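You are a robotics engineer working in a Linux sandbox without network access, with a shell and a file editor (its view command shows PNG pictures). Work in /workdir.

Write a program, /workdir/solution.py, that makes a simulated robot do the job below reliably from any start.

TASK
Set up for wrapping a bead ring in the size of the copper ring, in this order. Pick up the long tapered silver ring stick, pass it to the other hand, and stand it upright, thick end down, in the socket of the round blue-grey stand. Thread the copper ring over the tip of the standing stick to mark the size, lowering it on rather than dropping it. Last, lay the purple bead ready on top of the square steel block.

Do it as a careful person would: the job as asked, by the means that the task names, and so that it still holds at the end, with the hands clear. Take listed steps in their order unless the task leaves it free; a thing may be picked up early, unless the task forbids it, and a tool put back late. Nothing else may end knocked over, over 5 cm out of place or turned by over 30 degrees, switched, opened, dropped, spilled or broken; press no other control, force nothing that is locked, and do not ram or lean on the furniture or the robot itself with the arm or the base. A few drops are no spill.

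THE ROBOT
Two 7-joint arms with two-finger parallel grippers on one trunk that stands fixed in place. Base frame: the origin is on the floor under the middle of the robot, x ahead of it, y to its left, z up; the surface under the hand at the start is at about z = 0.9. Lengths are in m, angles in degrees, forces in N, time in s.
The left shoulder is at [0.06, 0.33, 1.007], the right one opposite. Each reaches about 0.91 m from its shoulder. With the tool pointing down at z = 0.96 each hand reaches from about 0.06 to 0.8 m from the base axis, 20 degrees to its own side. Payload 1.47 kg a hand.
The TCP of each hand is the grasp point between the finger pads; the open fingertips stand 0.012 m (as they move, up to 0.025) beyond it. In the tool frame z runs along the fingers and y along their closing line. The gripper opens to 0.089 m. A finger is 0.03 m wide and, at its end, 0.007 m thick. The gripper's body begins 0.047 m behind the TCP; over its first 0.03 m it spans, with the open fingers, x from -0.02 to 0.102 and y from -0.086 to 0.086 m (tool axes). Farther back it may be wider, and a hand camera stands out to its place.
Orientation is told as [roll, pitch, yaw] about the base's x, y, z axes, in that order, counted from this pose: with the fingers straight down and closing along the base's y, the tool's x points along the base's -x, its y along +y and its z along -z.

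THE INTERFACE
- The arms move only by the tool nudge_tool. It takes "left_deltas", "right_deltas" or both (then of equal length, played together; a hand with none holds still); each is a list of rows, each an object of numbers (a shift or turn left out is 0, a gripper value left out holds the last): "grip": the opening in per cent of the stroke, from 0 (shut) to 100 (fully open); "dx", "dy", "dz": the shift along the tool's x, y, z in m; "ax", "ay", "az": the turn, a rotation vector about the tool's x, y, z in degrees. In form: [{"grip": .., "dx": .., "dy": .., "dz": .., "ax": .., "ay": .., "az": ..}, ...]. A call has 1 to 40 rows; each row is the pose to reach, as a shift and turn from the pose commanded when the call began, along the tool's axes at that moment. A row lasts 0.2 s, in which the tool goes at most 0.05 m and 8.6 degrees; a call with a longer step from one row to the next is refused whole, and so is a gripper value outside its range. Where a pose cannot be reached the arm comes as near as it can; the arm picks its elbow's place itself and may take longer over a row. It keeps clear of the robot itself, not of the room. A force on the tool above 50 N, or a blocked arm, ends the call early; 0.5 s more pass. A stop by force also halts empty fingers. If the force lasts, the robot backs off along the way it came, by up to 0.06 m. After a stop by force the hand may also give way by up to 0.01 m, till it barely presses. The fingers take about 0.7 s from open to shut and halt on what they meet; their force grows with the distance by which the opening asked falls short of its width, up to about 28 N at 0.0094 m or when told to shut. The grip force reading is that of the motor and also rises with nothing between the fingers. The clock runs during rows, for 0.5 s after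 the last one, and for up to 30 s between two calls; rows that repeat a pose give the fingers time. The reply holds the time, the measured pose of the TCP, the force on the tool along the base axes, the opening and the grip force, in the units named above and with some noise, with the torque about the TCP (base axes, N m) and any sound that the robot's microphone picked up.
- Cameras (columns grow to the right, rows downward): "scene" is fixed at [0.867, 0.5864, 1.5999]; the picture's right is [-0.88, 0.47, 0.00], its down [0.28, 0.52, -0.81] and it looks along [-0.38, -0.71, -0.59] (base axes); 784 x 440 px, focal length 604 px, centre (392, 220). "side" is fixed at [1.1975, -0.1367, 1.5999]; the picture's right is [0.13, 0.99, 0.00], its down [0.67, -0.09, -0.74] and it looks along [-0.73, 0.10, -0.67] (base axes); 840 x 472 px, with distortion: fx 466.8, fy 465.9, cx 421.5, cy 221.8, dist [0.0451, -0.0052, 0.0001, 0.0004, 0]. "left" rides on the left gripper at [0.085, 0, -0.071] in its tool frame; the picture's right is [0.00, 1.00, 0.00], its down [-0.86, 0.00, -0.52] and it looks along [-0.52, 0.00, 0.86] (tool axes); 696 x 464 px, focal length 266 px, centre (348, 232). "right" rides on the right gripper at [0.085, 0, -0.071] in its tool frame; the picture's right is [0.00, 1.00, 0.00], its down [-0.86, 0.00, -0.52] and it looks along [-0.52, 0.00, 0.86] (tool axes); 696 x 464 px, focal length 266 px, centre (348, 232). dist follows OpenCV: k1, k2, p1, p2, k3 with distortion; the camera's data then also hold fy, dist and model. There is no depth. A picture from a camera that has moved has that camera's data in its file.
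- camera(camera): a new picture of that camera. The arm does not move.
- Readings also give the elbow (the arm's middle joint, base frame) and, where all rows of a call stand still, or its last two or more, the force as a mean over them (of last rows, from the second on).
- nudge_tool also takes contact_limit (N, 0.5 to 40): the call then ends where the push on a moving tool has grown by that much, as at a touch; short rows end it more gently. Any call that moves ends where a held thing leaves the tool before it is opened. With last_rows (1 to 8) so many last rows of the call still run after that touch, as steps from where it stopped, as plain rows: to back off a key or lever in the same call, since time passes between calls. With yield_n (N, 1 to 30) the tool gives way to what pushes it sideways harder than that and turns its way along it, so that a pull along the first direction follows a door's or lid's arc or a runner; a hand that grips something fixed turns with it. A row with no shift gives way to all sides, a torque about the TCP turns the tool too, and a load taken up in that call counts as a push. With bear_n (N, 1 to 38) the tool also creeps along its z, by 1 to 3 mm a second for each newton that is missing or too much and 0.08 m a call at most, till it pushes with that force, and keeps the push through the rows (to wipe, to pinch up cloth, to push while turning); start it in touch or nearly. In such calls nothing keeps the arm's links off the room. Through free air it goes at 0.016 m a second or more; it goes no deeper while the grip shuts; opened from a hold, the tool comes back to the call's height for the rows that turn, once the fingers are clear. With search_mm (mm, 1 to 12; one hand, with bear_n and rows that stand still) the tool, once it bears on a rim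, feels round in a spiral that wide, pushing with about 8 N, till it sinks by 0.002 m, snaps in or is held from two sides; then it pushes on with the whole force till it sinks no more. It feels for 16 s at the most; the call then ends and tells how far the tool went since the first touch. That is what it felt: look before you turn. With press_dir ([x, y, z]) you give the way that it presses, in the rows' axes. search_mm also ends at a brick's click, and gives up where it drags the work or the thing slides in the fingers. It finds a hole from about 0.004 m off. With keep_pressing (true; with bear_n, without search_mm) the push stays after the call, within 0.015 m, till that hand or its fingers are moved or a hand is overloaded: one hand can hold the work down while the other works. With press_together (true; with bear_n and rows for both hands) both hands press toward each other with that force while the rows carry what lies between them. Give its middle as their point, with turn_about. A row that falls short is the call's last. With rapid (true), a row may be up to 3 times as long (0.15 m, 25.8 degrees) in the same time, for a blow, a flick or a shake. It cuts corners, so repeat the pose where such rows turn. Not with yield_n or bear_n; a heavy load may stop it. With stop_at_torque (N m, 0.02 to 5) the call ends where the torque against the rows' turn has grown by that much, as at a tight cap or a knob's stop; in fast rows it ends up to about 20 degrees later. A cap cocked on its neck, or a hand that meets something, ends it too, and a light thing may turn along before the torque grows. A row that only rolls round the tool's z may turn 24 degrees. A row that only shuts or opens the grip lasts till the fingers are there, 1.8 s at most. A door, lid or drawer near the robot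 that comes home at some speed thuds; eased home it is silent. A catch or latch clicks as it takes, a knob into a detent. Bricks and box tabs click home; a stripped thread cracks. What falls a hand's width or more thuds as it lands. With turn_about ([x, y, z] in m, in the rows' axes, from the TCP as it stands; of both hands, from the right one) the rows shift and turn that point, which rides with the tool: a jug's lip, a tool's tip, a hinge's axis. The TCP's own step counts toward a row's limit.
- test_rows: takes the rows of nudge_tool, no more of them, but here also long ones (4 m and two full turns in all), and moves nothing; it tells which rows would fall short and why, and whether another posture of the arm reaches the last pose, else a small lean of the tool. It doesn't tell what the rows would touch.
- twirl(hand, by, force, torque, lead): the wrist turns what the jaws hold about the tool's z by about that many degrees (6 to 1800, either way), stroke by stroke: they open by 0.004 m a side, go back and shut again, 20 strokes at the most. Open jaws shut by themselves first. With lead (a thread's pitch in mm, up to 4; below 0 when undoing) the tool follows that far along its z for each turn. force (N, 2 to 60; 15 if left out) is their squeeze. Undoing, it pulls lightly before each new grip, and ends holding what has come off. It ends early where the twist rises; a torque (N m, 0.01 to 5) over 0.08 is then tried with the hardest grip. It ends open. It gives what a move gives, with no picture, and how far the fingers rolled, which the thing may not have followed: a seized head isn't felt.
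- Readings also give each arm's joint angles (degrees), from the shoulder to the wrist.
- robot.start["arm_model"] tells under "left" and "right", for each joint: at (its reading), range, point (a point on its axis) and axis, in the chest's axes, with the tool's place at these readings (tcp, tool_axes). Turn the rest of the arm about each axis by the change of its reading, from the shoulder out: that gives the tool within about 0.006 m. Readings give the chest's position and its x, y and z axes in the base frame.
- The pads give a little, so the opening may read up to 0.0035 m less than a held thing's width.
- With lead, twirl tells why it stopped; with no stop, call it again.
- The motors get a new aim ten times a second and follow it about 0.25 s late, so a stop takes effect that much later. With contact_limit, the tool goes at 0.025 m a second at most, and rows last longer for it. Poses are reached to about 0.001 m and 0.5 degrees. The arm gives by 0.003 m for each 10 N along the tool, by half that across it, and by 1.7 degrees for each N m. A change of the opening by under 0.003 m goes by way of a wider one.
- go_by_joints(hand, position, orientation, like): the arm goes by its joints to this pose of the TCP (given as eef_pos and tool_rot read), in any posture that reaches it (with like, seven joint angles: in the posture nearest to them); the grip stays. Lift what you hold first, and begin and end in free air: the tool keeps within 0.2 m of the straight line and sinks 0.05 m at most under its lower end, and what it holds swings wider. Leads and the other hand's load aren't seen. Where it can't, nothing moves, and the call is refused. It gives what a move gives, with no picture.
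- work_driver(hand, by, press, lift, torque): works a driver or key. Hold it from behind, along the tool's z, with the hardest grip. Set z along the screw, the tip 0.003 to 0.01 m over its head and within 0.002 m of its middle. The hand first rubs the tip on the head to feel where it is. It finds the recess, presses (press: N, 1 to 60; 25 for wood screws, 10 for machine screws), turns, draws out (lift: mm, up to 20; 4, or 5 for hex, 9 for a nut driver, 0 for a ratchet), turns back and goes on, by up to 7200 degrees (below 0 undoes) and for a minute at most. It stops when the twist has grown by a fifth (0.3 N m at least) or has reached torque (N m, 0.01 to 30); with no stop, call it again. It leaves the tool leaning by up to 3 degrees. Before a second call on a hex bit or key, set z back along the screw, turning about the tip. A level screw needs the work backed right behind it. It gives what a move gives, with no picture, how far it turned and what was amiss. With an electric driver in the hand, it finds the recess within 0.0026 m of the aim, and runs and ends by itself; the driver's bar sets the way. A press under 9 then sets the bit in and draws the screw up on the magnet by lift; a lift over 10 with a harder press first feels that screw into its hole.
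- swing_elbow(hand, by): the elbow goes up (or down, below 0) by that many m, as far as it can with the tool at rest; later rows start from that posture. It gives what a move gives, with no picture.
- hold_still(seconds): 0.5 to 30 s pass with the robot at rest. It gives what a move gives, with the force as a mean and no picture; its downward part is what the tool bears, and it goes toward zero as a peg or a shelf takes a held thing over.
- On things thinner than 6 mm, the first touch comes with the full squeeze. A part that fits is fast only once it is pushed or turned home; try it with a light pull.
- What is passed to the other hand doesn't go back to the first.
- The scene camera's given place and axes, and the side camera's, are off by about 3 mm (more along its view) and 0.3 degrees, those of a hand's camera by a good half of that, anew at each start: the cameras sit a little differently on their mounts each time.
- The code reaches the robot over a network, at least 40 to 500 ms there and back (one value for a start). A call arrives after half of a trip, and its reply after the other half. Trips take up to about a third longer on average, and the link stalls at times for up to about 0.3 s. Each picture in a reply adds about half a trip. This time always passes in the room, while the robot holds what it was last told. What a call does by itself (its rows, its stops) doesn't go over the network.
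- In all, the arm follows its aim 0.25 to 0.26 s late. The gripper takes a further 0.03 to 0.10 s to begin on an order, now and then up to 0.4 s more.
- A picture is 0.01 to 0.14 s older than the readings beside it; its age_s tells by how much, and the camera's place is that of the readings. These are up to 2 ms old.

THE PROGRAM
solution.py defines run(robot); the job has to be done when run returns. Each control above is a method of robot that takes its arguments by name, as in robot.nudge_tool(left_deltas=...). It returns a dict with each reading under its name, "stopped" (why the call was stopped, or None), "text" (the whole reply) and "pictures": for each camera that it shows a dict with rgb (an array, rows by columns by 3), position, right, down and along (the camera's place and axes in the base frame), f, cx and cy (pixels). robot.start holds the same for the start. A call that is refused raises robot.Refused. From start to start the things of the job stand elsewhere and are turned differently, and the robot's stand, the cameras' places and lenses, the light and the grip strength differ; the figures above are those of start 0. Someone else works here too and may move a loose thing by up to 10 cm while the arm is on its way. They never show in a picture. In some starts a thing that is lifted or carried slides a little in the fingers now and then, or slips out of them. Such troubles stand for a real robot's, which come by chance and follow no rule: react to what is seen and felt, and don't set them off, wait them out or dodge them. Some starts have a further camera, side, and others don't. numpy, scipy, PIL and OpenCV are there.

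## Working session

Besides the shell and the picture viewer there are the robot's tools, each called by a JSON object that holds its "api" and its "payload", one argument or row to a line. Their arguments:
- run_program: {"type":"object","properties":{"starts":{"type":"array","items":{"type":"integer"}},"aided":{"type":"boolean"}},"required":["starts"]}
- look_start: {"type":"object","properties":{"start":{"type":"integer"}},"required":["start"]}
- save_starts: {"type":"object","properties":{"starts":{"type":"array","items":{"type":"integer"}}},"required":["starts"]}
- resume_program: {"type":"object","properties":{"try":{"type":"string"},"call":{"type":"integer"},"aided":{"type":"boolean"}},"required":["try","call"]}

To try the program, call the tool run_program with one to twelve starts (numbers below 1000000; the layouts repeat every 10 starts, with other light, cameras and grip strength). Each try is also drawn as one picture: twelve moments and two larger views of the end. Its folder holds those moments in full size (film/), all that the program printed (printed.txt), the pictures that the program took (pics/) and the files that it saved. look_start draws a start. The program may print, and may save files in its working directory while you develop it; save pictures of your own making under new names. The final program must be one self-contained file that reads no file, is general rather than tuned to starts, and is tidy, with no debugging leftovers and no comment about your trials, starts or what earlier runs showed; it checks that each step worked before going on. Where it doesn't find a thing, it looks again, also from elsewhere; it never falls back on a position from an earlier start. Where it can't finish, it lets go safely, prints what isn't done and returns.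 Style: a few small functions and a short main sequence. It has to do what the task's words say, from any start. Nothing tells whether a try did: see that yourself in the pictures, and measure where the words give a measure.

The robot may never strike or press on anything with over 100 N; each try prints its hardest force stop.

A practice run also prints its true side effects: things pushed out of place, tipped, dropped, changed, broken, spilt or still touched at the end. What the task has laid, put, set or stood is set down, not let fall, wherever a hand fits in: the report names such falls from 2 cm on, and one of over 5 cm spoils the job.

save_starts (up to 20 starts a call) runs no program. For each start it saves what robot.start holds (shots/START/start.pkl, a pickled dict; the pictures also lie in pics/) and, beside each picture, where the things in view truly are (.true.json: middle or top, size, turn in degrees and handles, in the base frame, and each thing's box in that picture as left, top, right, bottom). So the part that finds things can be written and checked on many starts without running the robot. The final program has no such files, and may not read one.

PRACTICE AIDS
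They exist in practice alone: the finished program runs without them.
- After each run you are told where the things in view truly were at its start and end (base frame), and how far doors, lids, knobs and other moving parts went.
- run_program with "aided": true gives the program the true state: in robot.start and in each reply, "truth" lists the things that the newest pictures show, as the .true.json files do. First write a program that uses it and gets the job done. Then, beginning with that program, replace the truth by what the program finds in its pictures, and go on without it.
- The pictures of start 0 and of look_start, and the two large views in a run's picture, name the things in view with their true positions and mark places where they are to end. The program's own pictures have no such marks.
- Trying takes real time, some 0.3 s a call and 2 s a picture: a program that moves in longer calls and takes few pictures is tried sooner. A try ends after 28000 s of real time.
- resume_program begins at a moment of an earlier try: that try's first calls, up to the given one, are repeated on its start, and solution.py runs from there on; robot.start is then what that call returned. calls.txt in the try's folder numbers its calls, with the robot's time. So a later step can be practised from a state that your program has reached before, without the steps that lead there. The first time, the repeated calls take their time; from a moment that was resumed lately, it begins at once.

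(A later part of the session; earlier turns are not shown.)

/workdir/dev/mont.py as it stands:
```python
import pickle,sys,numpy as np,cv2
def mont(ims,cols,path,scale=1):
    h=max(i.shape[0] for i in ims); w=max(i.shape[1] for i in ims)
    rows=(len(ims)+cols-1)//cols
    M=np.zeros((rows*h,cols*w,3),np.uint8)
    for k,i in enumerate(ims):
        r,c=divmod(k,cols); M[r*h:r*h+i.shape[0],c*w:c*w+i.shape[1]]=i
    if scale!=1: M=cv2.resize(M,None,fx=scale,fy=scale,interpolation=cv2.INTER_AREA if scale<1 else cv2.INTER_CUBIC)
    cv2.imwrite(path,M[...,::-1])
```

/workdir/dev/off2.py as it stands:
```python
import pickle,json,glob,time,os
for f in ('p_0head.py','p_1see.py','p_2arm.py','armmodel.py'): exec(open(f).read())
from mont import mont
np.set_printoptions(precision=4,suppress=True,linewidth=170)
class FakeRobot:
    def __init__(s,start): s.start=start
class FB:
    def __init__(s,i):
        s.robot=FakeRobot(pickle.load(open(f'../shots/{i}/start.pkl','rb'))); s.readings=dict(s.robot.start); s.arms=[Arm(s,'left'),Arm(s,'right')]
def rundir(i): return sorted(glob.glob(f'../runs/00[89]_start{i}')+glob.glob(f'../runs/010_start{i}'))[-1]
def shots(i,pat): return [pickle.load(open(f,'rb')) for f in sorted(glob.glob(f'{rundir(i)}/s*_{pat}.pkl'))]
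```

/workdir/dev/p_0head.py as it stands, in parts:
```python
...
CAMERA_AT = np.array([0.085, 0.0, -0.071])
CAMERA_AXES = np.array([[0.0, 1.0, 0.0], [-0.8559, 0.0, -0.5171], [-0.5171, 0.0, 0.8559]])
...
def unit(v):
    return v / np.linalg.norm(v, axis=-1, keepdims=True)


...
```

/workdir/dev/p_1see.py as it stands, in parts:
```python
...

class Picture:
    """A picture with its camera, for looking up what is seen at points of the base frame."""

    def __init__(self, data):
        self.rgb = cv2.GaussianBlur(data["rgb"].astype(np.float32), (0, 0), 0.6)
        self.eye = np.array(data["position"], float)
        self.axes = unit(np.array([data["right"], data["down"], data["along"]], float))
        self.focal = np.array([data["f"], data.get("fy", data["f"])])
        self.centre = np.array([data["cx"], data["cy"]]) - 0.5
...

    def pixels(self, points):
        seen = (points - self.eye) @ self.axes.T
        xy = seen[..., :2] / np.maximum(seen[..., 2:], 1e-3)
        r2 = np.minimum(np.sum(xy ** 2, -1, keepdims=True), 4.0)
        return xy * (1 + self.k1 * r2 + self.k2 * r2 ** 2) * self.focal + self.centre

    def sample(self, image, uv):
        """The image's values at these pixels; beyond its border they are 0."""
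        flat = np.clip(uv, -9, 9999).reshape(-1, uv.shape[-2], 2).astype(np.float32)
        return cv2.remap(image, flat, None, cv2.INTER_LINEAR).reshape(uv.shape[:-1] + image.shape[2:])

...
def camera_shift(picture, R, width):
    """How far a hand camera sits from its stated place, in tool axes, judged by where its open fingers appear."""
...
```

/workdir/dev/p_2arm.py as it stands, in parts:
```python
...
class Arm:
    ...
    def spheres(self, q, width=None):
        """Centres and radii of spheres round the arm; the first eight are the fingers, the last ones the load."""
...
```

View /workdir/dev/a.png

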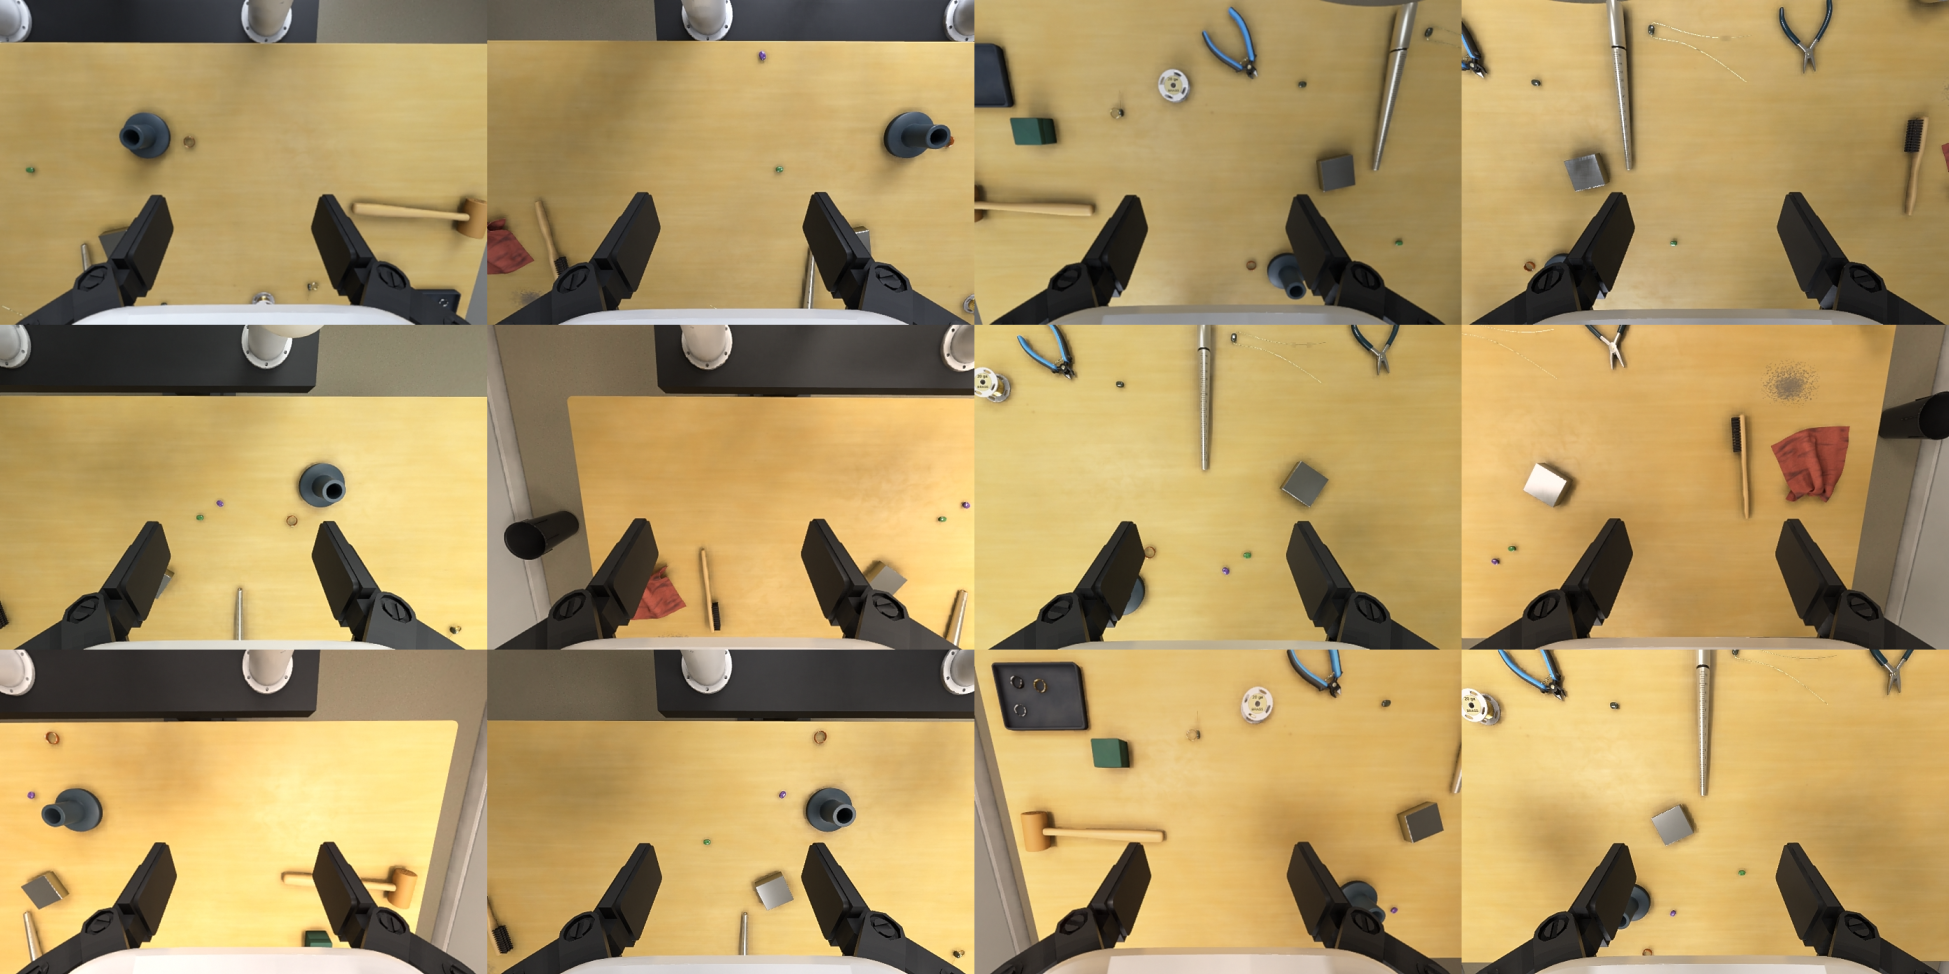

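View /workdir/dev/b.png

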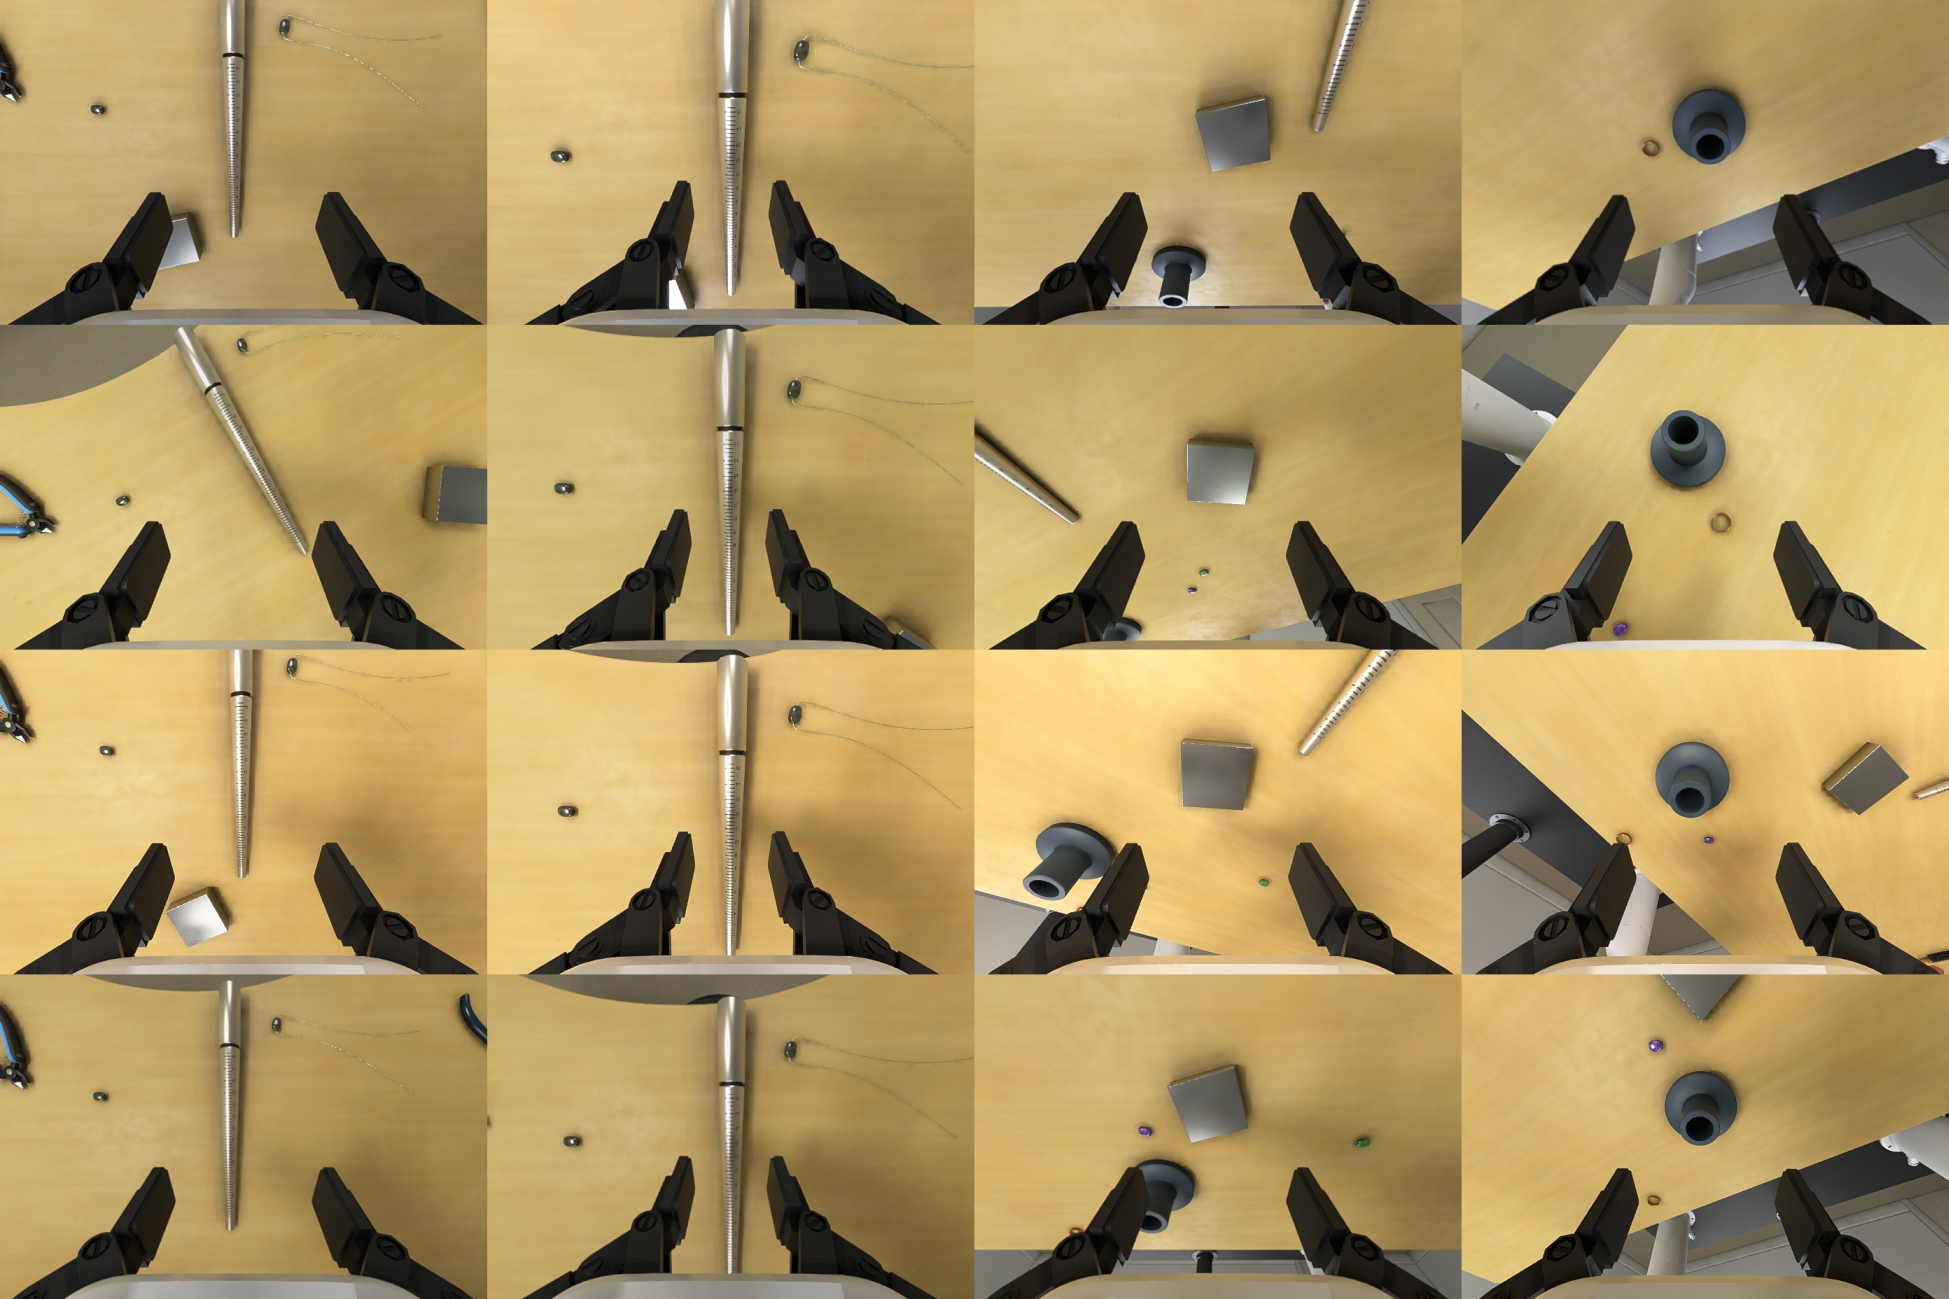

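View /workdir/dev/c.png

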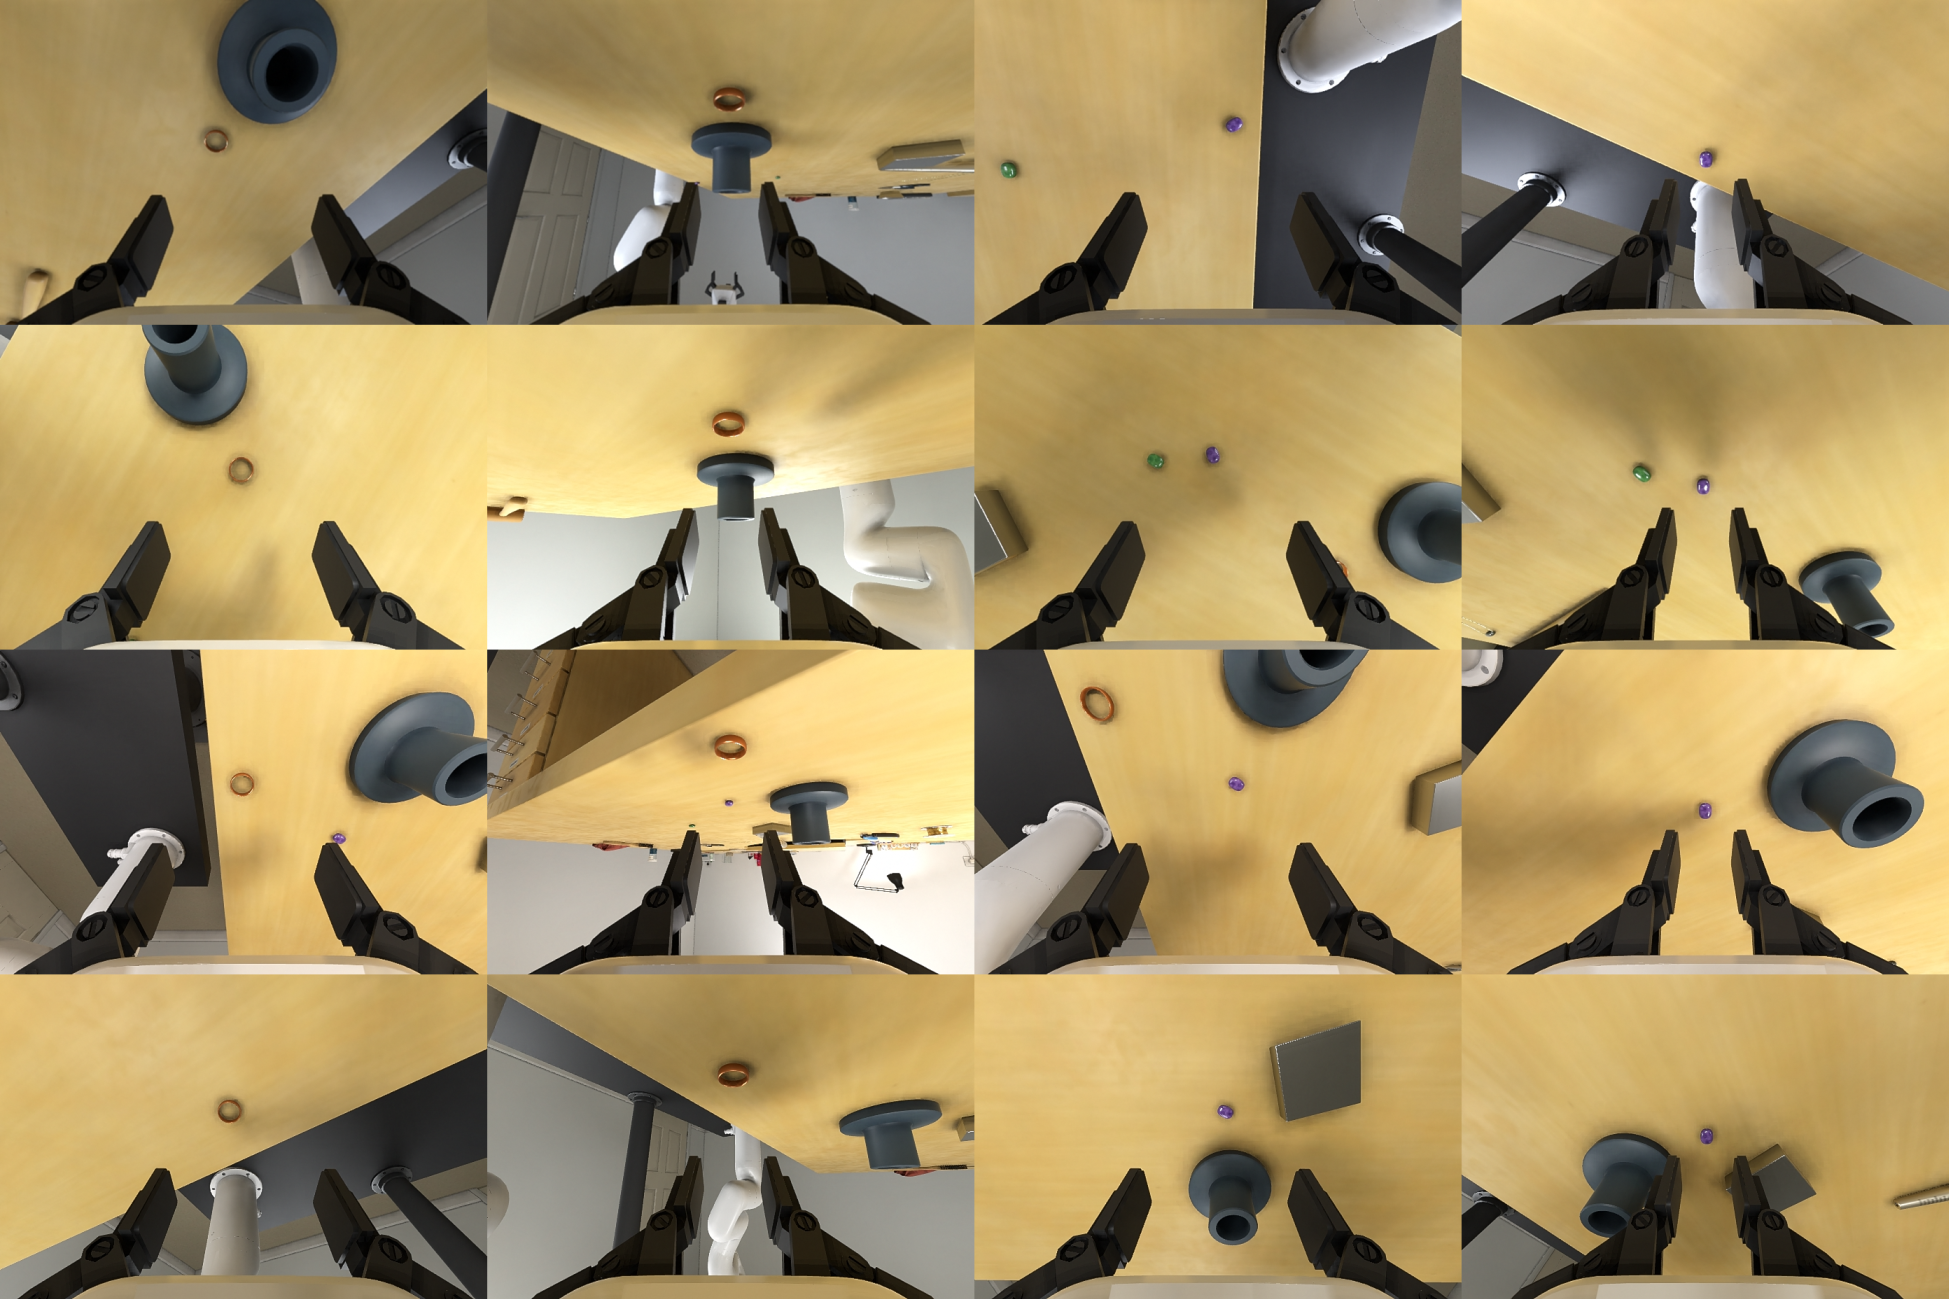

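```bash
cd /workdir/dev; cat > q_see.py <<'E'
class Picture:
    """A picture with its camera, for looking up what is seen at points of the base frame."""

    def __init__(self, data, robot_spheres):
        self.rgb = cv2.GaussianBlur(data["rgb"].astype(np.float32), (0, 0), 0.6)
        self.eye = np.array(data["position"], float)
        self.axes = unit(np.array([data["right"], data["down"], data["along"]], float))
        self.focal = np.array([data["f"], data.get("fy", data["f"])])
        self.centre = np.array([data["cx"], data["cy"]]) - 0.5
        self.k1, self.k2 = data.get("dist", (0.0, 0.0))[:2]
        self.free = self.not_hidden_by(*robot_spheres)
        red, green, blue = np.moveaxis(np.log(self.rgb + 12), -1, 0)
        tint = np.dstack([green, red - green, blue - green])
        wooden = (self.free > 0) & (red > green - 0.05) & (green > blue + 0.2)
        self.tint = tint - np.median(tint[wooden] if wooden.any() else tint[0], 0)    # lighter, redder, bluer than the table

    def not_hidden_by(self, centres, radii):
        """An image that is 0 where one of these spheres is in view and 1 elsewhere."""
        height, width = self.rgb.shape[:2]
        xy = (np.dstack(np.meshgrid(np.arange(1.5, width, 4), np.arange(1.5, height, 4))) - self.centre) / self.focal
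        rays = unit(np.dstack([xy, np.ones(xy.shape[:2])])) @ self.axes
        squares = np.sum((centres - self.eye) ** 2, 1) - radii ** 2
        hidden = rays @ (centres - self.eye)[squares > 0].T > np.sqrt(squares[squares > 0])
        return cv2.resize(np.float32(~hidden.any(-1)), (width, height), interpolation=cv2.INTER_NEAREST)
E
python3 - <<'E'
s=open('p_1see.py').read()
a=s.index('class Picture:'); b=s.index('    def pixels')
open('p_1see.py','w').write(s[:a]+open('q_see.py').read()+'\n'+s[b:])
E
cat >> off2.py <<'E'
_c={}
def bench(i):
    if i not in _c:
        b=FB(i); _c[i]=b
        for arm in b.arms: arm.camera_shift=camera_shift(mk(b,b.robot.start['pictures'][arm.side],arm.side),arm.R,arm.width)
    return _c[i]
def mk(b,data,side):
    for arm in b.arms:
        if arm.side==side:
            right,down,along=CAMERA_AXES@arm.R.T
            data=dict(data,position=arm.p+arm.R@(CAMERA_AT+arm.camera_shift),right=right,down=down,along=along)
    sp=[arm.spheres(arm.q[None]) for arm in b.arms]
    p=Picture(data,(np.vstack([c[0] for c,r in sp]),np.hstack([r for c,r in sp]))); p.raw=data['rgb']; return p
def startpics(i):
    b=bench(i); b.readings=dict(b.robot.start); return [mk(b,d,k) for k,d in b.robot.start['pictures'].items()]
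def pics(i,pat):
    b=bench(i); out=[]
    for d in shots(i,pat):
        b.readings=d['r']; p=mk(b,d['pic'],d['side']); p.truth=d['truth']; out.append(p)
    return out
E
cat > v2.py <<'E'
exec(open('off2.py').read())
ims=[]
for p in startpics(10)+pics(10,'survey')[:1]+pics(10,'*hover'):
    ims.append((p.raw*(.4+.6*p.free[...,None])).astype(np.uint8))
mont(ims,4,'a.png',.55)
STEP=.002
G=np.dstack(np.meshgrid(np.arange(.1,1.05,STEP),np.arange(-.7,.7,STEP),indexing='ij')+(np.full((475,700),.904),))
ims=[]
for i in (10,13,17):
    ps=startpics(i)+pics(i,'survey'); S=0;W=1e-9
    for p in ps:
        uv=p.pixels(G); d=np.linalg.norm(G-p.eye,axis=-1)
        w=p.sample(p.free,uv)*(p.focal[0]/d*(p.eye[2]-.9)/d/700)**4
        S=S+w[...,None]*p.sample(p.tint,uv); W=W+w
    T=S/W[...,None]
    ims+=[np.dstack([np.clip(128+k*T[...,c],0,255).astype(np.uint8)]*3) for c,k in ((0,100),(1,400),(2,120))]
mont(ims,3,'b.png',.9)
E
python3 v2.py
```

```text
(no output)
```

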